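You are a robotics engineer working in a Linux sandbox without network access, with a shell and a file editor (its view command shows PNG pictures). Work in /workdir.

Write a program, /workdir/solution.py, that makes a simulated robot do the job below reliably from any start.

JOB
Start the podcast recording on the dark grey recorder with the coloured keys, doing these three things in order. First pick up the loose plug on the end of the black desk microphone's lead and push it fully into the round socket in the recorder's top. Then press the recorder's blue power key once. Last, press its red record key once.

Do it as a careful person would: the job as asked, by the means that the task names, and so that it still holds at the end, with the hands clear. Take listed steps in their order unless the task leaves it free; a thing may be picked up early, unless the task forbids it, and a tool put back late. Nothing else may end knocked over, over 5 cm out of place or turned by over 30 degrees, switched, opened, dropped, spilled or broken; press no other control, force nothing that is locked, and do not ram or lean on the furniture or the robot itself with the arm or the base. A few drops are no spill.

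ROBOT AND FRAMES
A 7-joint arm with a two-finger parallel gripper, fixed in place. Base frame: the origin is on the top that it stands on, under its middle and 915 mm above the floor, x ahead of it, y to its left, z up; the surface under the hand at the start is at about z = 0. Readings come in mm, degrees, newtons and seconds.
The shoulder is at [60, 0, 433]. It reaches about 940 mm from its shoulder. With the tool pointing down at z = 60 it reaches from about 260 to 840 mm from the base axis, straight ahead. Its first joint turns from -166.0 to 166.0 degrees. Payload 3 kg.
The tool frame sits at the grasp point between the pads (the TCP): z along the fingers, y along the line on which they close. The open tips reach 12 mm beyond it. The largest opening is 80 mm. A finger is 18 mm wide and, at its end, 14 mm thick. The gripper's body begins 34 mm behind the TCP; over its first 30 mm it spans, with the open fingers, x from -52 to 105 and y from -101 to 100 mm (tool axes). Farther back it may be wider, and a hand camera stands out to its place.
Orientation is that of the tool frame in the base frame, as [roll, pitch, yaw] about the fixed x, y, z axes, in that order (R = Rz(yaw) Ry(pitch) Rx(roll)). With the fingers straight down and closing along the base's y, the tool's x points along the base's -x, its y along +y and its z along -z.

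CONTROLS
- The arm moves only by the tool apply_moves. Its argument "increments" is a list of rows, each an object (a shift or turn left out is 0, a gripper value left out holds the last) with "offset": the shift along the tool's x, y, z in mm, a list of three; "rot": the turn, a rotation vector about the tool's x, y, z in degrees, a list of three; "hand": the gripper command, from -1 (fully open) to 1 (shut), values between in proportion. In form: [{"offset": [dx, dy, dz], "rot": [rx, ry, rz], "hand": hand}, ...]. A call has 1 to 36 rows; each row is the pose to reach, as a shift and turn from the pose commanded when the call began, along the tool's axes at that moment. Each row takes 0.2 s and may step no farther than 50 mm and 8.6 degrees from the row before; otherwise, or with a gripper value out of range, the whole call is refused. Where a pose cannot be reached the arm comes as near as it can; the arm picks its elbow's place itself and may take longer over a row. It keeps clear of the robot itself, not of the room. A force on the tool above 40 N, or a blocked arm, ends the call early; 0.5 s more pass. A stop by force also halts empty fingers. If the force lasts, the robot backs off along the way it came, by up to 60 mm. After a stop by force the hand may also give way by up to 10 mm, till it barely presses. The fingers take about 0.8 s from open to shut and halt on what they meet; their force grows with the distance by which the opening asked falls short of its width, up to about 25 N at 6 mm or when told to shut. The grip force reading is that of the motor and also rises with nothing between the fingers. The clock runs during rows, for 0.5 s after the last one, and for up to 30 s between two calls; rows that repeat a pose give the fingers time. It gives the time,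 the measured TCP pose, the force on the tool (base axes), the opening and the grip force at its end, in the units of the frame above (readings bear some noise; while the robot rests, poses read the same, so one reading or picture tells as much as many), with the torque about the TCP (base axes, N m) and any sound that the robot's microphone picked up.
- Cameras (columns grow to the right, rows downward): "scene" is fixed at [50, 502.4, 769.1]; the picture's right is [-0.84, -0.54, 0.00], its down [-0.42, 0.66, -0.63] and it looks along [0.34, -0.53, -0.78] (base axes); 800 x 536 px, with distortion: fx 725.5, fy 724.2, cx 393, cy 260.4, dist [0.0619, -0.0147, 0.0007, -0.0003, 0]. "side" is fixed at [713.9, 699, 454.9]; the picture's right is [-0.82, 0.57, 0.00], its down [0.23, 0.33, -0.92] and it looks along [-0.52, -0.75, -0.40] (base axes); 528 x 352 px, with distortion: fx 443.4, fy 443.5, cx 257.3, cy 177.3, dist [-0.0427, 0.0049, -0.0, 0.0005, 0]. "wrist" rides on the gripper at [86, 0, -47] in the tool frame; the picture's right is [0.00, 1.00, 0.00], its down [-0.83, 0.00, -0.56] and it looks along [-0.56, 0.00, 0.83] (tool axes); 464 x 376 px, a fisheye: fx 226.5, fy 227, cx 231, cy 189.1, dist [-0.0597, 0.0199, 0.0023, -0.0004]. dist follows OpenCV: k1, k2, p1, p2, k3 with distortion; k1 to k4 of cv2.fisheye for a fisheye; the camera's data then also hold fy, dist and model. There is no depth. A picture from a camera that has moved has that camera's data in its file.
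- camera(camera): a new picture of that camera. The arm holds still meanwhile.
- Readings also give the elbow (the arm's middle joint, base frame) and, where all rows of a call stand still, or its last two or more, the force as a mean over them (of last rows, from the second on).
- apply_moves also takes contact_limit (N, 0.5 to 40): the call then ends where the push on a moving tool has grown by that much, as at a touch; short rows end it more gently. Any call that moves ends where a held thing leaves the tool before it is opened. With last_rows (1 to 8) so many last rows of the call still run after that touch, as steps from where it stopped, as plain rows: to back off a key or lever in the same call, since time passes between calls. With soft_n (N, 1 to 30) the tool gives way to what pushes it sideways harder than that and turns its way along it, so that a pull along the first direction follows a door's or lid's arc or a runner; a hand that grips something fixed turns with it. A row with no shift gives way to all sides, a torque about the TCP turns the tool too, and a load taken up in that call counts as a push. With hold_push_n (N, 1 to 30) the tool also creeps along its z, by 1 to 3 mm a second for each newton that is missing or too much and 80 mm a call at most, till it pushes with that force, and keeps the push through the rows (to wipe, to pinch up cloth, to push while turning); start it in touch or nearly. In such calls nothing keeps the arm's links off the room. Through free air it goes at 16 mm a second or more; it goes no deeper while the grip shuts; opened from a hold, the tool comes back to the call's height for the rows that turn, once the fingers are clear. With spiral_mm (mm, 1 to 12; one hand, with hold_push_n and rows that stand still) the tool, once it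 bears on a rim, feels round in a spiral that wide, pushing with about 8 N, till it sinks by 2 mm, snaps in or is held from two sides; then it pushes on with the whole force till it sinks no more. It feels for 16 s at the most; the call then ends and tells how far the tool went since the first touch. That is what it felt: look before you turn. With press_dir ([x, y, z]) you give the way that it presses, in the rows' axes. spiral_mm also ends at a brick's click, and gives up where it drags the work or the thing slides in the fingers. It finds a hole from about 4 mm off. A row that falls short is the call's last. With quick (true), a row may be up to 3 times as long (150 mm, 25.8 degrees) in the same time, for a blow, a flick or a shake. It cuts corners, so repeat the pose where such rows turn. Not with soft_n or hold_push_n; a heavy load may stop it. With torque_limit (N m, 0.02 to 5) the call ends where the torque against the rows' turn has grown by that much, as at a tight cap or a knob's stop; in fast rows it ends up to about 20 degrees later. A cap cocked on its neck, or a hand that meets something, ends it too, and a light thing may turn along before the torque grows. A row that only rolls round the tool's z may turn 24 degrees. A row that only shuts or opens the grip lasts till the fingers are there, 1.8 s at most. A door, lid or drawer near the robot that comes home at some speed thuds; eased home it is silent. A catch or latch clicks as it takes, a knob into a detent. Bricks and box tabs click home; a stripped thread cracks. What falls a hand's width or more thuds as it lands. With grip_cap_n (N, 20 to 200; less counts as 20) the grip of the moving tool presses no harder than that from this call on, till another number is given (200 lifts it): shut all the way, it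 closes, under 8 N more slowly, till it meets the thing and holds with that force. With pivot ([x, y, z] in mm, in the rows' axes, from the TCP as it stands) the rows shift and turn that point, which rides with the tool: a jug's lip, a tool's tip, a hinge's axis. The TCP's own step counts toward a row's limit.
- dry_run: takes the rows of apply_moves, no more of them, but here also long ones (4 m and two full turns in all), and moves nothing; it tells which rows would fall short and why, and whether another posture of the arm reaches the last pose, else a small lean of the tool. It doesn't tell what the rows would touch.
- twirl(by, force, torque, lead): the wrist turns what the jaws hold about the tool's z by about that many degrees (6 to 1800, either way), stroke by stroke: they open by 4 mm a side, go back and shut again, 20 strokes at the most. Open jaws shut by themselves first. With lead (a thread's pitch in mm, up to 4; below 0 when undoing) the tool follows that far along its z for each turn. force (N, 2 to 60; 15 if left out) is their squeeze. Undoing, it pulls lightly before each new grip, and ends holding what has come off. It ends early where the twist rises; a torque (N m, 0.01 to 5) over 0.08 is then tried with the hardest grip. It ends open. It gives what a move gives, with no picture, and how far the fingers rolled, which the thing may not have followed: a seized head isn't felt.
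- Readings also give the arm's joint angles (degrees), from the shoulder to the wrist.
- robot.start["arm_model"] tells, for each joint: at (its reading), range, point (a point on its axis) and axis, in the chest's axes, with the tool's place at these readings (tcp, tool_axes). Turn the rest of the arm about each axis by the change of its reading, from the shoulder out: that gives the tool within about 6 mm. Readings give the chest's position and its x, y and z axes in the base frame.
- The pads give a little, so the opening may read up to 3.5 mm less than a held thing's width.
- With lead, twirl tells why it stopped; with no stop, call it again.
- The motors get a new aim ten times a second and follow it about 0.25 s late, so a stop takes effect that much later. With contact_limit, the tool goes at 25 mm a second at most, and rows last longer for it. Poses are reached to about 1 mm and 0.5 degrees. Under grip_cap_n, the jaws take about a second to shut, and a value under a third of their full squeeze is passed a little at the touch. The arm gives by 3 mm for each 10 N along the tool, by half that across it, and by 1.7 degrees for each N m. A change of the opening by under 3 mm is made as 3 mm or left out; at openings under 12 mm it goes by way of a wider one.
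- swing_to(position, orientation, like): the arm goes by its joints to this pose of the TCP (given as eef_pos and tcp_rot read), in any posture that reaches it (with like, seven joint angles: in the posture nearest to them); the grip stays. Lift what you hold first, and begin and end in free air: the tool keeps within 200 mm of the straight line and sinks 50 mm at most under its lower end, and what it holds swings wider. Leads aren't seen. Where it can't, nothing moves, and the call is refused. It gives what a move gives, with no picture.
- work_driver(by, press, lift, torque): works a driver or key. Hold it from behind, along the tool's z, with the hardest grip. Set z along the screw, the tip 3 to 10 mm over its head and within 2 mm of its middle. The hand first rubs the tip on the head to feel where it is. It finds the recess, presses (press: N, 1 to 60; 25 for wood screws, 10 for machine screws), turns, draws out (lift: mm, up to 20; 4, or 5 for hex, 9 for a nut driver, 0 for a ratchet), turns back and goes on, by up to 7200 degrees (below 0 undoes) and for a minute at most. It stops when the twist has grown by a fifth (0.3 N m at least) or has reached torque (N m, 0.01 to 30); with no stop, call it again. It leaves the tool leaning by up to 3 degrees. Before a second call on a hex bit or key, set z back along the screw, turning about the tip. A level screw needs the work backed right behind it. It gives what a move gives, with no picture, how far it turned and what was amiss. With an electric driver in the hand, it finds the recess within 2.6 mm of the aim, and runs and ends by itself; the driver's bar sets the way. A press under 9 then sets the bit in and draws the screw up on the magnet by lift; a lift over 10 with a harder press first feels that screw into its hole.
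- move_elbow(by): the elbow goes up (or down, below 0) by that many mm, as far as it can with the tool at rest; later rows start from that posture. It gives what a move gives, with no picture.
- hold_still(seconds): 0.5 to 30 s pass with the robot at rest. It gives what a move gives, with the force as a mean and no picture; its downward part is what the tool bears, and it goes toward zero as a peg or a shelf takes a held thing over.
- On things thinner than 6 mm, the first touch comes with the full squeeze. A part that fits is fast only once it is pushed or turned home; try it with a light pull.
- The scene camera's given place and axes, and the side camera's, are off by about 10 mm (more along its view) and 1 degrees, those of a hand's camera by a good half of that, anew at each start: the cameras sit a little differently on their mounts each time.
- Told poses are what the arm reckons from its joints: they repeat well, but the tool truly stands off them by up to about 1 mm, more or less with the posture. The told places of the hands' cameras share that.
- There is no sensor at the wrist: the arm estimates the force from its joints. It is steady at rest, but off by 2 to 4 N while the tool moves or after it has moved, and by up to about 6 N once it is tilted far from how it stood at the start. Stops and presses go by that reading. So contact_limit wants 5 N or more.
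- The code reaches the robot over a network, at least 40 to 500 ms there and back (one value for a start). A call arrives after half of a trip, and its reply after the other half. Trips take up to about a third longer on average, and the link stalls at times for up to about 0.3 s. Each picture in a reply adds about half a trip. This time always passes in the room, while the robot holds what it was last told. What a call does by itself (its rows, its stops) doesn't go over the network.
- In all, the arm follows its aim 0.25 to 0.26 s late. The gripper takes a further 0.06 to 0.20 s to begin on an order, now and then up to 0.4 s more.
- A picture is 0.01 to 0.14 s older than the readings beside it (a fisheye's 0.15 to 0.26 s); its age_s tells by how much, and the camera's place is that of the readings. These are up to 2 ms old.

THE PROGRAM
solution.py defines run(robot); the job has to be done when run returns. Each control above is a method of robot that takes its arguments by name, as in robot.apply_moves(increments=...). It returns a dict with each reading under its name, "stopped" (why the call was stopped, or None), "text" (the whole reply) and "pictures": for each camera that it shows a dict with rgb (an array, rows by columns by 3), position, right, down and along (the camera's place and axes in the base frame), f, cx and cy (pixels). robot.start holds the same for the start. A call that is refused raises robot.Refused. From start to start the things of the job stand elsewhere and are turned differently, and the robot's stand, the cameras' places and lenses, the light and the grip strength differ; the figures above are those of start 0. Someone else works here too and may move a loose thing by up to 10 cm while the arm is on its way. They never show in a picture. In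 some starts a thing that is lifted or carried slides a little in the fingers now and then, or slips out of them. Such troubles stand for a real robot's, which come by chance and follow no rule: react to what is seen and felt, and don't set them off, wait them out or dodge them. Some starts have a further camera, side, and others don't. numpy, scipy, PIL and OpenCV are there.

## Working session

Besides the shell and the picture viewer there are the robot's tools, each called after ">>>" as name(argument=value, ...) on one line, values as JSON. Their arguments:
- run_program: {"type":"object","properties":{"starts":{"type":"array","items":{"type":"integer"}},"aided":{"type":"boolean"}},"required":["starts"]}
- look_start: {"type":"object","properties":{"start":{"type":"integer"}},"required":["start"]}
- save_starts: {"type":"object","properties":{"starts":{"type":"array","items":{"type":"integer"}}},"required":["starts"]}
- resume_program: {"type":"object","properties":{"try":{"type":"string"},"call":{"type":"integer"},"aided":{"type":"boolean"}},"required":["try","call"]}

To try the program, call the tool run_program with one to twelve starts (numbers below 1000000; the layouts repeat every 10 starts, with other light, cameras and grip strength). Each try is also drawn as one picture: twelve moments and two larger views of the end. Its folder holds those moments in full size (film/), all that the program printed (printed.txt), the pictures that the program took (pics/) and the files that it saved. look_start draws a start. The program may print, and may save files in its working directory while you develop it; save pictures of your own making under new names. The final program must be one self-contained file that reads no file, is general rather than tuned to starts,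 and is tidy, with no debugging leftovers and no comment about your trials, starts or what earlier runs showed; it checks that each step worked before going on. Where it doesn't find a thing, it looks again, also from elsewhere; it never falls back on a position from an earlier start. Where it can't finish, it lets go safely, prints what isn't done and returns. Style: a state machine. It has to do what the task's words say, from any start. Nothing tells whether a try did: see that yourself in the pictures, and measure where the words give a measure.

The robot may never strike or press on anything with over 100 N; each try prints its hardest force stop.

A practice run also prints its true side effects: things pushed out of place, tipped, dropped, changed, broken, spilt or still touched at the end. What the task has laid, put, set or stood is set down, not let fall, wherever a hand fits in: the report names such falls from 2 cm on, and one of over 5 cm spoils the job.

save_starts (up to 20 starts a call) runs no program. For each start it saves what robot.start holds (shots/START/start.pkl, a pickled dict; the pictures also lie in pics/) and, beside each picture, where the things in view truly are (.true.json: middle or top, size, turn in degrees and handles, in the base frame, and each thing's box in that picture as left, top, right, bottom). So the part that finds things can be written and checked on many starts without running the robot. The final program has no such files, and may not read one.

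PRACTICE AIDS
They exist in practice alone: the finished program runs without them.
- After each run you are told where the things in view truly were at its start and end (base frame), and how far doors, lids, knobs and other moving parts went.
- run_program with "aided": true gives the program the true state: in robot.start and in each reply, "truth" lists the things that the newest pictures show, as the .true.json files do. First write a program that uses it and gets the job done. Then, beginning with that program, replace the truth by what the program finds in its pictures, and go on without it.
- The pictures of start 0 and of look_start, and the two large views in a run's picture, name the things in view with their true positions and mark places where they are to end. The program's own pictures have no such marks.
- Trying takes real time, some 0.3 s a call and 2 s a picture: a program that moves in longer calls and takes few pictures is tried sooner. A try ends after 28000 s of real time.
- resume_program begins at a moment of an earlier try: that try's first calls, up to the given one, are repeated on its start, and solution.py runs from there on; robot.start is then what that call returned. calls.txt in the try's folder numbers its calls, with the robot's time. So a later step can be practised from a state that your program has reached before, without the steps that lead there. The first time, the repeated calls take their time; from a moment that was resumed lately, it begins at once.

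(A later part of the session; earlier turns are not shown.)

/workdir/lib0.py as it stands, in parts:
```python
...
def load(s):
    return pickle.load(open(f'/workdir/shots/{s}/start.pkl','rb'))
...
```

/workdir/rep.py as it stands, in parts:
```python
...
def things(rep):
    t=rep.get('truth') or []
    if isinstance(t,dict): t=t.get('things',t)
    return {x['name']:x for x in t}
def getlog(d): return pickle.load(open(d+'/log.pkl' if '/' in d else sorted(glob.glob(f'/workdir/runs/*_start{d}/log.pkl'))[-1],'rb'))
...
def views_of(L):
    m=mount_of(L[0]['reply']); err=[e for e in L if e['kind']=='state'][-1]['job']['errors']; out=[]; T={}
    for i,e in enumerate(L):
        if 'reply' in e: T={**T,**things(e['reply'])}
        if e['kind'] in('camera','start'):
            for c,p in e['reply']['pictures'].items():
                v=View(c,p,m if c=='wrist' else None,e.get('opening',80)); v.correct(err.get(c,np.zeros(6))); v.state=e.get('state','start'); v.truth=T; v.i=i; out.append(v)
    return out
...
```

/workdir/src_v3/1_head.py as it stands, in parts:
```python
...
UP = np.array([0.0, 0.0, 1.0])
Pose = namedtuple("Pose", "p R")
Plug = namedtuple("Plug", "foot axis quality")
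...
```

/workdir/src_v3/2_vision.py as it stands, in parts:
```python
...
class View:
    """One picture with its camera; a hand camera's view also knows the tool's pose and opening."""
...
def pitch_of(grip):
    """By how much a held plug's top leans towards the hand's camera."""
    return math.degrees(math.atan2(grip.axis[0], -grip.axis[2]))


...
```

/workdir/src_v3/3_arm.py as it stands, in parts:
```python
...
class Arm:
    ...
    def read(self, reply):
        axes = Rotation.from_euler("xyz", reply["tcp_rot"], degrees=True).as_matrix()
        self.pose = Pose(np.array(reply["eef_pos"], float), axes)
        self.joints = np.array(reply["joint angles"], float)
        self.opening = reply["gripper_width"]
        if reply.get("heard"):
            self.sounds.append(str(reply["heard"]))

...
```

```bash
cd /workdir; cat > mkheld.py <<'EOF'
exec(open("rep.py").read().split("if __name__")[0])
import os
H=[]
for d in sorted(glob.glob('runs/009*')+glob.glob('runs/01*')+glob.glob('runs/02*')):
    if not os.path.exists(d+'/log.pkl'): continue
    L=getlog(d); V={v.i:v for v in views_of(L) if v.camera=='wrist'}; grip=None; seq=0
    for i,e in enumerate(L):
        if e['kind']=='state':
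            if e['name']=='grasp' and e['job']['grip']: grip=Plug(*e['job']['grip']); seq+=1
        elif i in V and e.get('state') in('lift','aim') and 15<e['opening']<22:
            p=things(e['reply']).get('microphone plug')
            if not p: continue
            v=V[i]; c=(np.array(p['centre'])-v.tool.p)@v.tool.R
            if np.linalg.norm(c)>40: continue
            H.append(dict(run=d[-2:],seq=seq,i=i,state=e['state'],lens={k:x for k,x in v.lens.items()},p=v.p,R=v.R,tool=tuple(v.tool),opening=v.opening,grip=tuple(grip),c=c,tilt=p['tilt']))
pickle.dump(H,open('held.pkl','wb')); print(len(H))
EOF
python3 mkheld.py
cat > t27.py <<'EOF'
exec(open("rep.py").read().split("if __name__")[0])
H=pickle.load(open('held.pkl','rb'))
def hv(h):
    v=View('wrist',h['lens']); v.p,v.R,v.tool,v.opening=h['p'],h['R'],Pose(*h['tool']),h['opening']; return v
def truth(h,near):
    ps=np.arange(-60,120,0.5); ax=np.c_[np.sin(np.radians(ps)),0*ps,-np.cos(np.radians(ps))]
    t=np.degrees(np.arccos(np.clip(ax@h['tool'][1].T@UP,-1,1))); k=np.argmin(np.abs(t-h['tilt'])*3+np.abs(ps-near)*0.2)
    return ps[k],h['c']-25*ax[k]
def evaluate(fit,show=3.0):
    E=[]; key=None
    for h in H:
        if (h['run'],h['seq'])!=key: key=(h['run'],h['seq']); g=Plug(*h['grip'])
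        g=fit(hv(h),g); tp,tf=truth(h,pitch_of(g)); e=g.foot-tf; lat=e@np.array([np.cos(np.radians(tp)),0,np.sin(np.radians(tp))]); al=e@g.axis
        E.append((lat,e[1],al,pitch_of(g)-tp,g.quality))
        if abs(lat)>show or abs(E[-1][3])>8: print('  ',h['run'],h['i'],h['state'],'true pitch %.0f foot'%tp,tf.round(0),'lat %.1f y %.1f along %.1f dp %.0f q%.2f'%E[-1])
    E=np.array(E); print('median',np.median(E,axis=0).round(2).tolist(),'mad',(1.48*np.median(np.abs(E-np.median(E,axis=0)),axis=0)).round(2).tolist(),'p90',np.percentile(np.abs(E),90,axis=0).round(1).tolist())
if __name__=='__main__': evaluate(fit_held_plug,4)
EOF
time python3 t27.py
```

```text
64
   34 41 lift true pitch 12 foot [-11.  -2.  26.] lat 6.4 y 0.8 along -1.5 dp -9 q0.90
   34 47 aim true pitch 9 foot [-11.  -0.  26.] lat 5.7 y -0.7 along -0.6 dp -2 q0.80
   50 122 lift true pitch 82 foot [-33.  -0.   3.] lat 9.7 y -0.4 along 1.1 dp -16 q0.79
   50 129 aim true pitch 82 foot [-33.  -1.   3.] lat 9.4 y 1.0 along 1.4 dp -14 q0.79
   53 90 lift true pitch 14 foot [-1. -1. 46.] lat -29.9 y -0.6 along -3.3 dp 38 q0.67
   53 96 aim true pitch 14 foot [-1. -2. 47.] lat -31.1 y 1.6 along -3.5 dp 38 q0.57
   53 128 aim true pitch 16 foot [ 3. -1. 47.] lat -31.5 y -0.3 along -5.3 dp 39 q0.00
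   53 160 aim true pitch 27 foot [ 1. -0. 44.] lat -25.1 y 0.8 along -1.1 dp 30 q0.25
   53 162 aim true pitch 27 foot [ 0. -1. 44.] lat -24.3 y 1.8 along -0.2 dp 31 q0.52
   56 42 lift true pitch 12 foot [-5.  1. 32.] lat -4.5 y -0.8 along -1.4 dp 3 q0.90
median [-1.11, 0.02, -1.29, -1.28, 0.86] mad [1.56, 0.74, 0.91, 1.65, 0.14] p90 [8.5, 1.3, 2.4, 12.9, 1.0]
real	0m7.245s
user	0m6.452s
sys	0m1.149s
```

```bash
cd /workdir; ls; wc -l src/*; cat build.sh
```

```text
build.sh
camlib.py
dev
ed.py
held.pkl
lib0.py
mkheld.py
mkset.py
mont.py
o1.txt
o2.txt
pics
rep.py
runs
sets.pkl
shots
sm.py
solution.py
src
src_v1
src_v2
src_v3
start0
t1.py
t10.py
t11.py
t12.py
t13.py
t14.py
t15.py
t16.py
t17.py
t18.py
t19.py
t2.py
t20.py
t21.py
t22.py
t23.py
t24.py
t25.py
t26.py
t27.py
t3.py
t4.py
t5.py
t6.py
t7.py
t8.py
t9.py
view
  141 src/1_head.py
  419 src/2_vision.py
  335 src/3_arm.py
  428 src/4_job.py
 1323 total
#!/bin/bash
cd /workdir
cat src/1_head.py > solution.py; printf '\n\n' >> solution.py; cat src/2_vision.py src/3_arm.py src/4_job.py >> solution.py
if [ -n "$1" ]; then cat dev/helpers.py dev/harness.py >> solution.py; fi
if [ -n "$2" ]; then cat dev/$2.py >> solution.py; fi
python3 -c "import ast;ast.parse(open('solution.py').read())"
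```

```bash
cd /workdir; cat src/1_head.py src/2_vision.py
```

```text
"""Plug the desk microphone into the podcast recorder, switch the recorder on and start recording.

Lengths are in mm and angles in degrees. A "heading" is the direction, seen from above, of the tool's
x axis, which is the side of the hand that carries the camera.
"""
import contextlib
import itertools
import math
from collections import Counter, namedtuple

import cv2
import numpy as np
from scipy.ndimage import gaussian_filter1d
from scipy.optimize import least_squares
from scipy.spatial.transform import Rotation

# The recorder in its own frame: x to the operator's right, y towards its back, z up from the desk.
RECORDER_HALF = np.array([125.0, 95.0])
PANEL_Z = 43.0
KEY_Z = 46.0
KEY_RADIUS = 12.0
KEYS = {"power": (95, -18), "record": (15, -60), "play": (95, -60), "erase": (15, -18), "stop": (55, -60)}
KEYS_MIDDLE = (55, -39, KEY_Z)
SOCKET = (-90, 55)
RIM_Z = 61.0
SEAT_Z = 45.0
FADERS = ((-90, -62), (-45, -62))
BACK_ROW = 215.0

# Round bodies: places along their sides, as (height, radius, change of radius with height), and the
# height of a shoulder above which they look lighter.
Shape = namedtuple("Shape", "foot_radius stations shoulder", defaults=[None])
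PLUG_RADIUS = 9.5
PLUG_LENGTH = 50.0
PLUG_SHOULDER = 35.0
PLUG = Shape(PLUG_RADIUS, [(h, PLUG_RADIUS, 0) for h in (3, 7, 11, 15, 20, 25, 30)]
             + [(h, PLUG_RADIUS - 0.3 * (h - PLUG_SHOULDER), -0.3) for h in (38, 42, 46)])
HELD_PLUG = Shape(PLUG_RADIUS, [(h, PLUG_RADIUS, 0) for h in (2, 4, 6, 8, 10, 12, 14, 16)], PLUG_SHOULDER)
MICROPHONE = Shape(55, [(5, 55, 0), (45, 7.5, 0), (62, 7.5, 0), (100, 16, 0.2), (128, 21, 0.12),
                        (152, 24, 0.1), (195, 29, 0), (212, 29, 0)])
MICROPHONE_TOP = 237.0
LEAD_RADIUS = 3.0
LEAD_LENGTH = 500.0
LEASH = 435.0

# The robot. The wrist can't turn through the heading that is WRIST_GAP left of straight out from the shoulder.
SHOULDER = np.array([60.0, 0.0, 433.0])
STAND = ((-220, -132, 0), (145, 215, 100))
WRIST_GAP = 45.0
WRIST_BEHIND, WRIST_ASIDE = 207.0, 88.0
WRIST_REACH = (235.0, 690.0)
FULL_OPENING = 80.0
GRIP_HEIGHT = 33.0
TRAVEL_HEIGHTS = (170, 225, 285)
MOST_RISK = 30.0

UP = np.array([0.0, 0.0, 1.0])

Pose = namedtuple("Pose", "p R")
Plug = namedtuple("Plug", "foot axis quality")


# ---------------------------------------------------------------------------------------- geometry

def unit(v):
    return v / np.maximum(np.linalg.norm(v, axis=-1, keepdims=True), 1e-9)


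def dot(a, b):
    return np.sum(a * b, axis=-1)


def turn(rotation_vector):
    return Rotation.from_rotvec(rotation_vector, degrees=True).as_matrix()


def turn_between(start, end):
    """The rotation vector, in the axes of start, that leads to end."""
    return Rotation.from_matrix(start.T @ end).as_rotvec(degrees=True)


def level(bearing):
    """The level unit vector with this bearing."""
    a = np.radians(bearing)
    return np.stack([np.cos(a), np.sin(a), np.zeros_like(a)], axis=-1)


def bearing_of(v):
    return math.degrees(math.atan2(v[1], v[0]))


def wrap(angle):
    return (angle + 180) % 360 - 180


def angle_between(a, b):
    return math.degrees(math.acos(np.clip(unit(a) @ unit(b), -1, 1)))


def at_height(p, z):
    return np.array([p[0], p[1], z], float)


def hand_axes(heading, tilt=0.0):
    """Fingers down; a positive tilt raises the camera's side, so that the wrist leans away from it."""
    return turn([0, 0, heading]) @ np.diag([1.0, -1.0, -1.0]) @ turn([0, tilt, 0])


def box_distance(points, low, high):
    beyond = np.maximum(np.asarray(low) - points, points - np.asarray(high))
    return np.linalg.norm(np.maximum(beyond, 0), axis=-1) + np.minimum(beyond.max(axis=-1), 0)


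def post_distance(points, place, low, high):
    nearest = np.c_[np.tile(place[:2], (len(points), 1)), np.clip(points[:, 2], low, high)]
    return np.linalg.norm(points - nearest, axis=-1)


class Recorder:
    """The recorder's place on the desk."""

    def __init__(self, x, y, yaw):
        self.origin = np.array([x, y, 0.0])
        self.yaw = yaw
        self.axes = turn([0, 0, yaw])

    def point(self, x, y, z):
        return self.origin + self.axes @ np.array([x, y, z], float)

    def local(self, points):
        return (points - self.origin) @ self.axes

    def key(self, name):
        return self.point(*KEYS[name], KEY_Z)

    def floor_under(self, points):
        """The height of what a thing at these places would rest on."""
        on_top = np.all(np.abs(self.local(points)[..., :2]) < RECORDER_HALF, axis=-1)
        return np.where(on_top, PANEL_Z, 0.0)


# ------------------------------------------------------------------------------------------ vision

class View:
    """One picture with its camera; a hand camera's view also knows the tool's pose and opening."""

    def __init__(self, camera, picture, mount=None, opening=None):
        self.camera = camera
        self.lens = picture
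        self.rgb = picture["rgb"].astype(np.float32)
        self.grey = self.rgb.mean(axis=2)
        self.shade = np.log(cv2.GaussianBlur(self.grey, (0, 0), 0.8) + 8)
        left, _, right = np.linalg.svd(np.array([picture["right"], picture["down"], picture["along"]]).T)
        self.told = Pose(np.array(picture["position"], float), left @ right)
        self.p, self.R = self.told
        self.opening = opening
        self.tool = None
        if mount is not None:
            tool_axes = self.told.R @ mount.R.T
            self.tool = Pose(self.told.p - tool_axes @ mount.p, tool_axes)

    def correct(self, error):
        """Allow for the camera's error on its mount: a shift and a turn in the camera's own axes."""
        self.p = self.told.p + self.told.R @ error[:3]
        self.R = self.told.R @ turn(error[3:])

    def project(self, points):
        x, y, z = np.moveaxis((points - self.p) @ self.R, -1, 0)
        k = self.lens.get("dist", np.zeros(5))
        if self.lens.get("model") == "fisheye":
            r = np.maximum(np.hypot(x, y), 1e-9)
            angle = np.minimum(np.arctan2(r, z), 1.5)
            a2 = angle * angle
            scale = angle * (1 + a2 * (k[0] + a2 * (k[1] + a2 * (k[2] + a2 * k[3])))) / r
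            u, v = x * scale, y * scale
        else:
            z = np.maximum(z, 1e-3)
            a, b = np.clip(x / z, -1.2, 1.2), np.clip(y / z, -1.2, 1.2)
            r2 = a * a + b * b
            scale = 1 + r2 * (k[0] + r2 * (k[1] + r2 * k[4]))
            u = a * scale + 2 * k[2] * a * b + k[3] * (r2 + 2 * a * a)
            v = b * scale + k[2] * (r2 + 2 * b * b) + 2 * k[3] * a * b
        focal_y = self.lens.get("fy", self.lens["f"])
        return np.stack([self.lens["f"] * u + self.lens["cx"], focal_y * v + self.lens["cy"]], axis=-1)

    def sample(self, image, points):
        """The image's values at these points in space."""
        pixels = self.project(points).astype(np.float32).reshape(-1, 2)
        count = len(pixels)
        block = np.resize(pixels, (count // 1024 + 1, 1024, 2))
        values = cv2.remap(image, block, None, cv2.INTER_LINEAR, borderMode=cv2.BORDER_REPLICATE)
        return values.reshape(-1, *image.shape[2:])[:count].reshape(points.shape[:-1] + image.shape[2:])

    def sees(self, points):
        """Whether the points lie in the picture and, for a hand camera, not behind the hand."""
        rows, columns = self.grey.shape
        u, v = np.moveaxis(self.project(points), -1, 0)
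        seen = (u > 3) & (u < columns - 4) & (v > 3) & (v < rows - 4)
        if self.lens.get("model") == "fisheye":
            seen &= np.hypot(u - self.lens["cx"], v - self.lens["cy"]) < 0.5 * columns - 12
        if self.tool is not None:
            eye = (self.p - self.tool.p) @ self.tool.R
            ray = (points - self.p) @ self.tool.R
            seen &= ray[..., 2] > -0.3 * ray[..., 0]
            for face_x in (9.0, -9.0):
                share = (face_x - eye[0]) / np.minimum(ray[..., 0], -1e-6)
                aside = np.abs(eye[1] + share * ray[..., 1]) - self.opening / 2
                ahead = eye[2] + share * ray[..., 2]
                seen &= ~((share < 1.15) & (ahead < 14) & (aside > -1.5) & (aside < 20 - 0.5 * ahead))
        return seen


def desk_grid(centre, half, step):
    steps = np.arange(-half, half + 1e-6, step)
    x, y = np.meshgrid(centre[0] + steps, centre[1] + steps)
    return np.stack([x, y, np.zeros_like(x)], axis=-1)


def peaks(score, spacing, count):
    """The indices of the highest local maxima of a map, best first."""
    score = score.astype(np.float32)
    rows, columns = np.nonzero((score >= widen(score, spacing)) & (score > 0))
    found = []
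    for i in np.argsort(-score[rows, columns]):
        if all(max(abs(rows[i] - r), abs(columns[i] - c)) > spacing for r, c in found):
            found.append((rows[i], columns[i]))
            if len(found) == count:
                break
    return found


def widen(score, cells):
    return cv2.dilate(score.astype(np.float32), np.ones((2 * cells + 1, 2 * cells + 1), np.uint8))


def spot_recorder(view, centre=(150, 0), half=900):
    """The recorder's rough place from the pattern of its four coloured keys, or None."""
    step = 3.0
    grid = desk_grid(centre, half, step) + KEY_Z * UP
    balance = np.median(view.rgb[view.grey > 20], axis=0)
    top = view.sample(view.rgb, grid) * (balance.mean() / balance).astype(np.float32)
    red, green, blue = np.moveaxis(top / (top.mean(axis=2, keepdims=True) + 25), -1, 0) * view.sees(grid)
    colours = {"power": np.minimum(blue - red, 2 * (blue - green)),
               "record": red - np.maximum(green, blue) - np.abs(green - blue),
               "play": 1.5 * (green - np.maximum(red, blue)),
               "erase": np.minimum(red, green) - blue - 0.5 * np.abs(red - green)}
    maps, spots = {}, {}
    for name, colour in colours.items():
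        colour = np.maximum(colour, 0).astype(np.float32)
        blob = cv2.GaussianBlur(colour, (0, 0), 7 / step) - cv2.GaussianBlur(colour, (0, 0), 20 / step)
        maps[name] = np.clip(widen(blob, 1) / 0.08, 0, 1) + 0.3 * np.clip(blob / 0.3, 0, 1)
        spots[name] = [grid[index][:2] for index in peaks(blob, 5, 8)]

    best_score, best = 3.0, None
    for first, second in itertools.combinations(colours, 2):
        span = np.subtract(KEYS[second], KEYS[first])
        for a, b in itertools.product(spots[first], spots[second]):
            if abs(np.linalg.norm(b - a) / np.linalg.norm(span) - 1) > 0.18:
                continue
            yaw = bearing_of(b - a) - bearing_of(span)
            middle = turn([0, 0, yaw])[:2, :2] @ np.add(KEYS[first], KEYS[second]) / 2
            guess = Recorder(*((a + b) / 2 - middle), yaw)
            cells = [np.clip(np.round((guess.key(name) - grid[0, 0])[1::-1] / step), 0, len(grid) - 1).astype(int)
                     for name in colours]
            score = sum(maps[name][tuple(cell)] for name, cell in zip(colours, cells))
            if score > best_score:
                best_score, best = score, guess
    return best


def edge_along(profiles, offsets, sigma):
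    """The place and steepness of the steepest rise in each profile."""
    spacing = offsets[1] - offsets[0]
    slope = gaussian_filter1d(profiles, sigma / spacing, axis=-1, order=1, mode="nearest") / spacing
    index = slope.argmax(axis=-1)
    steepness = slope.max(axis=-1)
    near = np.abs(offsets - offsets[index][:, None]) < 3 * sigma
    weight = np.maximum(slope - 0.6 * steepness[:, None], 0) * near
    place = (weight * offsets).sum(axis=-1) / (weight.sum(axis=-1) + 1e-9)
    return place, np.where((index > 1) & (index < len(offsets) - 2), steepness, 0)


def measure_keys(view, recorder):
    """The pixel at the middle of each key whose round edge shows well."""
    spokes = level(np.arange(0, 360, 7.5))
    vividness = 2 * view.rgb.max(axis=2) - view.rgb.min(axis=2)
    pixels = {}
    for name in KEYS:
        centre = recorder.key(name)
        if not view.sees(centre + KEY_RADIUS * spokes).all():
            continue
        share = 0
        for reach in (6, 3, 2):
            offsets = np.arange(-reach, reach + 0.01, 0.2)
            profiles = view.sample(vividness, centre + spokes[:, None] * (KEY_RADIUS + offsets)[:, None])
            place, steepness = edge_along(-profiles, offsets, 0.5)
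            good = steepness > max(0.4 * np.median(steepness), 2)
            if good.sum() < 20:
                share = 0
                break
            edge = (spokes * (KEY_RADIUS + place)[:, None])[good, :2]
            fit = least_squares(lambda c: np.linalg.norm(edge - c[:2], axis=1) - c[2], [0, 0, KEY_RADIUS],
                                loss="cauchy", f_scale=0.4)
            centre = centre + [fit.x[0], fit.x[1], 0]
            share = np.sum(np.abs(fit.fun) < 0.7) / len(spokes) if abs(fit.x[2] - KEY_RADIUS) < 1.2 else 0
        if share > 0.55:
            pixels[name] = view.project(centre)
    return pixels


def fit_recorder(sightings, recorder, errors, cameras=()):
    """Fit the recorder's place to sighted keys, and with it the mounting errors of the named cameras.

    Returns the recorder, all cameras' errors, and the largest mean misfit of a view in pixels.
    """
    def unpack(x):
        fitted = dict(errors, **{name: x[4 + 6 * i:10 + 6 * i] for i, name in enumerate(cameras)})
        return Recorder(*x[:3]), fitted

    def misfits(x):
        place, fitted = unpack(x)
        for view, pixels in sightings:
            view.correct(fitted.get(view.camera, np.zeros(6)))
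            keys = np.array([place.key(name) for name in pixels]) + (x[3] - 0.5) * UP
            yield view.project(keys) - np.array(list(pixels.values()))

    def residuals(x):
        spreads = [[5] * 3 + [0.6] * 3 if name == "wrist" else [12] * 3 + [1] * 3 for name in cameras]
        prior = x[3:] / np.concatenate([[0.4], *spreads])
        return np.concatenate([m.ravel() / 0.3 for m in misfits(x)] + [prior])

    start = np.concatenate([recorder.origin[:2], [recorder.yaw, 0], np.zeros(6 * len(cameras))])
    x = least_squares(residuals, least_squares(residuals, start).x, loss="soft_l1", f_scale=2).x
    return (*unpack(x), max(np.linalg.norm(m, axis=1).mean() for m in misfits(x)))


def outline(eye, shape, feet, axes):
    """Points on a round body's outline as seen from the eye, for many poses at once.

    Returns the points, their outward directions across the line of sight, the places on the axis
    that they belong to, and whether each exists. The order is left side, right side, foot, shoulder.
    """
    feet, axes = feet[..., None, :], axes[..., None, :]
    height, radius, slope = np.array(shape.stations, float).T
    above = dot(eye - feet, axes)
    across = eye - feet - above[..., None] * axes
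    toward = unit(across)
    side = np.cross(axes, toward)
    cosine = (radius + slope * (above - height)) / np.linalg.norm(across, axis=-1)
    exists = np.abs(cosine) < 0.9
    cosine = np.clip(cosine, -0.9, 0.9)[..., None]
    spine = feet + height[:, None] * axes
    points, normals = [], []
    for sign in (1, -1):
        radial = cosine * toward + sign * np.sqrt(1 - cosine ** 2) * side
        points.append(spine + radius[:, None] * radial)
        normals.append(unit(radial - slope[:, None] * axes))
    spines, exist = [spine, spine], [exists, exists]
    arc = np.radians(np.linspace(-60, 60, 9))[:, None]
    radial = np.sign(above)[..., None] * np.cos(arc) * toward + np.sin(arc) * side
    for rise, outward in [(0, radial - axes)] + ([(shape.shoulder, axes)] if shape.shoulder else []):
        rim = feet + rise * axes + shape.foot_radius * radial
        normal = unit(np.cross(np.cross(axes, radial), rim - eye))
        points.append(rim)
        normals.append(normal * np.sign(dot(normal, outward))[..., None])
        spines.append(rim - 4 * normals[-1])
        exist.append(np.ones(rim.shape[:-1], bool))
    return (*(np.concatenate(part, axis=-2) for part in (points, normals, spines)), np.concatenate(exist, axis=-1))


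def contrast(view, points, shade):
    """How much lighter than the shade the picture is at these points, up to 1."""
    return np.clip((view.sample(view.shade, points) - shade) / 0.45, -0.3, 1)


def darkness(view, shape, feet, axes, margin):
    """How well a dark body in each pose explains the picture, from 0 to 1."""
    points, normals, spines, exists = outline(view.p, shape, feet, np.broadcast_to(axes, feet.shape))
    outside = points + margin * normals
    inside = (2 * view.sample(view.shade, points - margin * normals) + view.sample(view.shade, spines)) / 3
    seen = exists & view.sees(outside)
    lighter = contrast(view, outside, inside) * seen
    count = len(shape.stations)
    parts = np.stack([lighter[..., part].sum(axis=-1) / np.maximum(seen[..., part].sum(axis=-1), 5)
                      for part in (slice(count), slice(count, 2 * count), slice(2 * count, None))])
    return np.maximum(0.5 * (parts.mean(axis=0) + parts.min(axis=0)), 0)


def find_microphone(views, recorder, centre, half):
    """The likeliest middle of the microphone's base within a square of the desk, and how well it shows there."""
    grid = desk_grid(centre, half, 8)
    inner, outer = (grid[..., None, :] + (MICROPHONE.foot_radius + margin) * level(np.arange(0, 360, 20.0)) + 3 * UP
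                    for margin in (-9, 9))
    total = 0
    for view in views:
        round_base = np.maximum((contrast(view, outer, view.sample(view.shade, inner)) * view.sees(outer)).mean(-1), 0)
        for score in (round_base, darkness(view, MICROPHONE, grid, UP, 6)):
            total = total + (0.77 * widen(score, 1) + 0.23 * score) ** 2
    local = recorder.local(grid)
    total *= (box_distance(local[..., :2], -RECORDER_HALF, RECORDER_HALF) > 35) & (local[..., 1] < BACK_ROW)
    return grid.reshape(-1, 3)[total.argmax()], total.max()


def plug_candidates(views, recorder, microphone, centre, half, count):
    """The likeliest poses of a plug that stands, leans or lies on the desk or the recorder, best first."""
    grid = desk_grid(centre, half, 4)
    grid[..., 2] = recorder.floor_under(grid)
    out = (grid - microphone) * [1, 1, 0]
    distance = np.linalg.norm(out, axis=-1)
    free = (distance > MICROPHONE.foot_radius + 15) & (distance < LEAD_LENGTH) & (box_distance(grid, *STAND) > 10)
    free &= dot(out, unit(recorder.origin - microphone)) > -0.2 * distance
    local = recorder.local(grid)
    free &= (np.linalg.norm(local[..., :2] - SOCKET, axis=-1) > 14) & (local[..., 1] < BACK_ROW)
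    middles, ring = grid + 12 * UP, 30 * level(np.arange(0, 360, 45.0))
    free &= sum((np.median(view.sample(view.shade, middles[..., None, :] + ring), axis=-1)
                 - view.sample(view.shade, middles) > 0.12) & view.sees(middles)
                for view in views) >= (len(views) + 1) // 3
    axes = [UP, *unit(level(np.arange(0, 360, 30.0)) + 0.7 * UP), *level(np.arange(0, 360, 15.0))]
    totals = np.zeros((len(axes), *free.shape))
    feet = [grid + rest_height(axis) * UP - 20 * axis * [1, 1, 0] for axis in axes]
    for total, axis, foot in zip(totals, axes, feet):
        for view in views:
            seen = free & view.sees(middles)
            score = np.zeros(free.shape)
            score[seen] = darkness(view, PLUG, foot[seen], axis, 3.5)
            doubt = 0.05 if axis is UP else 0.12
            evidence = (score if view.tool is not None else widen(score, 1)) ** 3 - doubt * seen
            total += evidence / (1 if view.tool is not None else sum(other.camera == view.camera for other in views))
    best, which = totals.max(axis=0), totals.argmax(axis=0)
    return [Plug(feet[which[index]][index], axes[which[index]], best[index]) for index in peaks(best, 6, count)]


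def rest_height(axis):
    """How high the middle of the plug's foot is when its rim touches the ground."""
    return PLUG_RADIUS * math.hypot(axis[0], axis[1])


def fit_plug(views, shape, guess, prior, reaches):
    """Fit the plug's outline to the edges in the views; prior(foot, axis) gives further residuals."""
    foot, axis = guess.foot, guess.axis
    quality = 0.0
    for reach in reaches:
        offsets = np.arange(-reach - 0.6, reach + 0.61, 0.15)
        anchors, normals, edges, visible = [], [], [], 0
        for view in views:
            points, normal, _, exists = outline(view.p, shape, foot, axis)
            along = np.cross(normal, unit(points - view.p))
            lines = points[:, None] + normal[:, None] * offsets[:, None]
            profiles = np.mean([view.sample(view.grey, lines + s * along[:, None]) for s in (-1, 0, 1)], axis=0)
            pixel = np.linalg.norm(foot - view.p) / view.lens["f"]
            place, steepness = edge_along(profiles, offsets, max(0.4, 0.8 * pixel))
            seen = exists & view.sees(points + normal)
            good = seen & (steepness * max(pixel, 0.6) > 0.035 * (profiles.mean(axis=1) + 10))
            visible += seen.sum()
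            anchors.append(points[good])
            normals.append(normal[good])
            edges.append(place[good])
        anchors, normals, edges = map(np.concatenate, (anchors, normals, edges))
        if len(edges) < 6:
            return Plug(foot, axis, 0.0)
        swings = np.linalg.svd(axis[None])[2][1:]

        def residuals(x):
            rotation = turn(x[3:] @ swings)
            moved = foot + x[:3] + (anchors - foot) @ rotation.T
            return np.concatenate([(dot(moved - anchors, normals) - edges) / 0.3, prior(foot + x[:3], rotation @ axis)])

        def loss(squares):
            robust = np.arange(len(squares)) < len(edges)
            z = squares * robust / reach
            return np.array([np.where(robust, reach * np.log1p(z), squares), 1 / (1 + z), robust / -reach / (1 + z) ** 2])

        fit = least_squares(residuals, np.zeros(5), loss=loss, max_nfev=20)
        foot, axis = foot + fit.x[:3], turn(fit.x[3:] @ swings) @ axis
        quality = np.sum(np.abs(fit.fun[:len(edges)]) < 2.5) / max(visible, 14 * len(views))
    return Plug(foot, axis, quality)


def fit_resting_plug(views, guess, recorder):
    """The pose of a plug whose foot touches the desk or the recorder."""
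    floor = recorder.floor_under(guess.foot)

    def prior(foot, axis):
        return np.concatenate([[(foot[2] - floor - rest_height(axis)) / 1.0], (axis - guess.axis) / 0.3])

    return fit_plug(views, PLUG, guess, prior, (5, 3, 2, 1.5, 1.5))


def fit_held_plug(view, grip):
    """The pose of the plug between the pads, in the tool's frame; grip is how it sat there before."""
    tool = view.tool
    options = np.meshgrid(np.arange(-27, 28, 3), np.arange(-9, 9.1, 1), np.arange(-4, 10, 1.0), (-1, 0, 1))
    swing, aside, slide, across = (option.ravel() for option in options)
    pitch = np.radians(pitch_of(grip) + swing)
    axes = np.stack([np.sin(pitch), 0 * pitch, -np.cos(pitch)], axis=-1)
    pivot = (grip.foot + 26 * grip.axis) * [1, 0, 1]
    feet = pivot + np.c_[aside, across, 0 * aside] - (26 + slide[:, None]) * axes
    points, normals, _, _ = outline(view.p, HELD_PLUG, tool.p + feet @ tool.R.T, axes @ tool.R.T)
    rise = view.sample(view.shade, points + 0.8 * normals) - view.sample(view.shade, points - 0.8 * normals)
    score = np.mean(np.minimum(np.where(rise > 0, rise, -0.5 * rise), 0.2) / 0.2, axis=1)
    score -= 0.015 * ((aside / 5) ** 2 + (slide / 3) ** 2 + (swing / 12) ** 2)
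    best = score.argmax()

    def prior(foot, axis):
        foot, axis = (foot - tool.p) @ tool.R, axis @ tool.R
        shift = foot + 26 * axis - pivot
        return np.concatenate([[axis[1] / 0.02], shift / [4, 1, 1.3], (axis - grip.axis) / 0.2])

    guess = Plug(tool.p + tool.R @ feet[best], tool.R @ axes[best], 0)
    plug = fit_plug([view], HELD_PLUG, guess, prior, (1.2, 1, 1))
    return Plug((plug.foot - tool.p) @ tool.R, plug.axis @ tool.R, plug.quality)


def pitch_of(grip):
    """By how much a held plug's top leans towards the hand's camera."""
    return math.degrees(math.atan2(grip.axis[0], -grip.axis[2]))


def socket_filled(view, recorder):
    """Whether a dark body in the socket hides the far side of its bright rim."""
    mouth = recorder.point(*SOCKET, RIM_Z)
    spokes = level(bearing_of(mouth - view.p) + np.arange(-12, 13, 6.0))
    far_rim = view.sample(view.shade, mouth + spokes[:, None] * np.arange(7, 15.1, 1)[:, None]).max(axis=1)
    panel = view.sample(view.shade, recorder.point(*SOCKET, PANEL_Z) + 30 * level(np.arange(0, 360, 20.0)))
    return np.median(far_rim) < np.median(panel) - 0.05


def ridge(view, points, tangents):
    """How much each point looks like a piece of lead that runs along its tangent, from 0 to 1."""
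    across = unit(np.cross(tangents, points - view.p)) * (LEAD_RADIUS + 3.5)
    beside = np.minimum(view.sample(view.shade, points + across), view.sample(view.shade, points - across))
    return np.clip((beside - view.sample(view.shade, points)) / 0.3, 0, 1) * view.sees(points)


def trace_lead(views, plug, recorder, length=100):
    """Follow the lead from the plug's top; returns points 4 mm apart and how well they show, from 0 to 1."""
    spokes = level(np.arange(0, 360, 45.0))[:, :2]
    bends = np.r_[[[0, 0]], 0.1 * spokes, 0.25 * spokes, 0.45 * spokes]
    paths, tangents, scores = (plug.foot + PLUG_LENGTH * plug.axis)[None, None], plug.axis[None], np.zeros(1)
    for _ in range(length // 4):
        side = unit(np.cross(tangents, [0.6, 0.7, 0.39]))
        bent = unit(tangents[:, None] + bends @ np.stack([side, np.cross(tangents, side)], axis=1)).reshape(-1, 3)
        parent = np.repeat(np.arange(len(paths)), len(bends))
        points = paths[parent, -1] + 4 * bent
        gain = np.mean([ridge(view, points, bent) for view in views], axis=0)
        gain -= 1.5 * np.tile(dot(bends, bends), len(paths)) + (points[:, 2] < recorder.floor_under(points))
        total = scores[parent] + gain
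        order = np.argsort(-total)
        _, distinct = np.unique(np.round(np.c_[points / 1.5, bent / 0.15])[order], axis=0, return_index=True)
        keep = order[np.sort(distinct)[:400]]
        paths = np.concatenate([paths[parent[keep]], points[keep, None]], axis=1)
        tangents, scores = bent[keep], total[keep]
    return paths[0], scores[0] / (length // 4)


def lead_bearings(plug, lead):
    """The bearings at which the lead bends away from a standing plug: close by, and where it has come down."""
    out = (lead - plug.foot) - np.outer((lead - plug.foot) @ plug.axis, plug.axis)
    distance = np.linalg.norm(out, axis=1)
    return [bearing_of(out[np.argmax(distance >= min(reach, distance.max()))]) for reach in (18, 60)]
```

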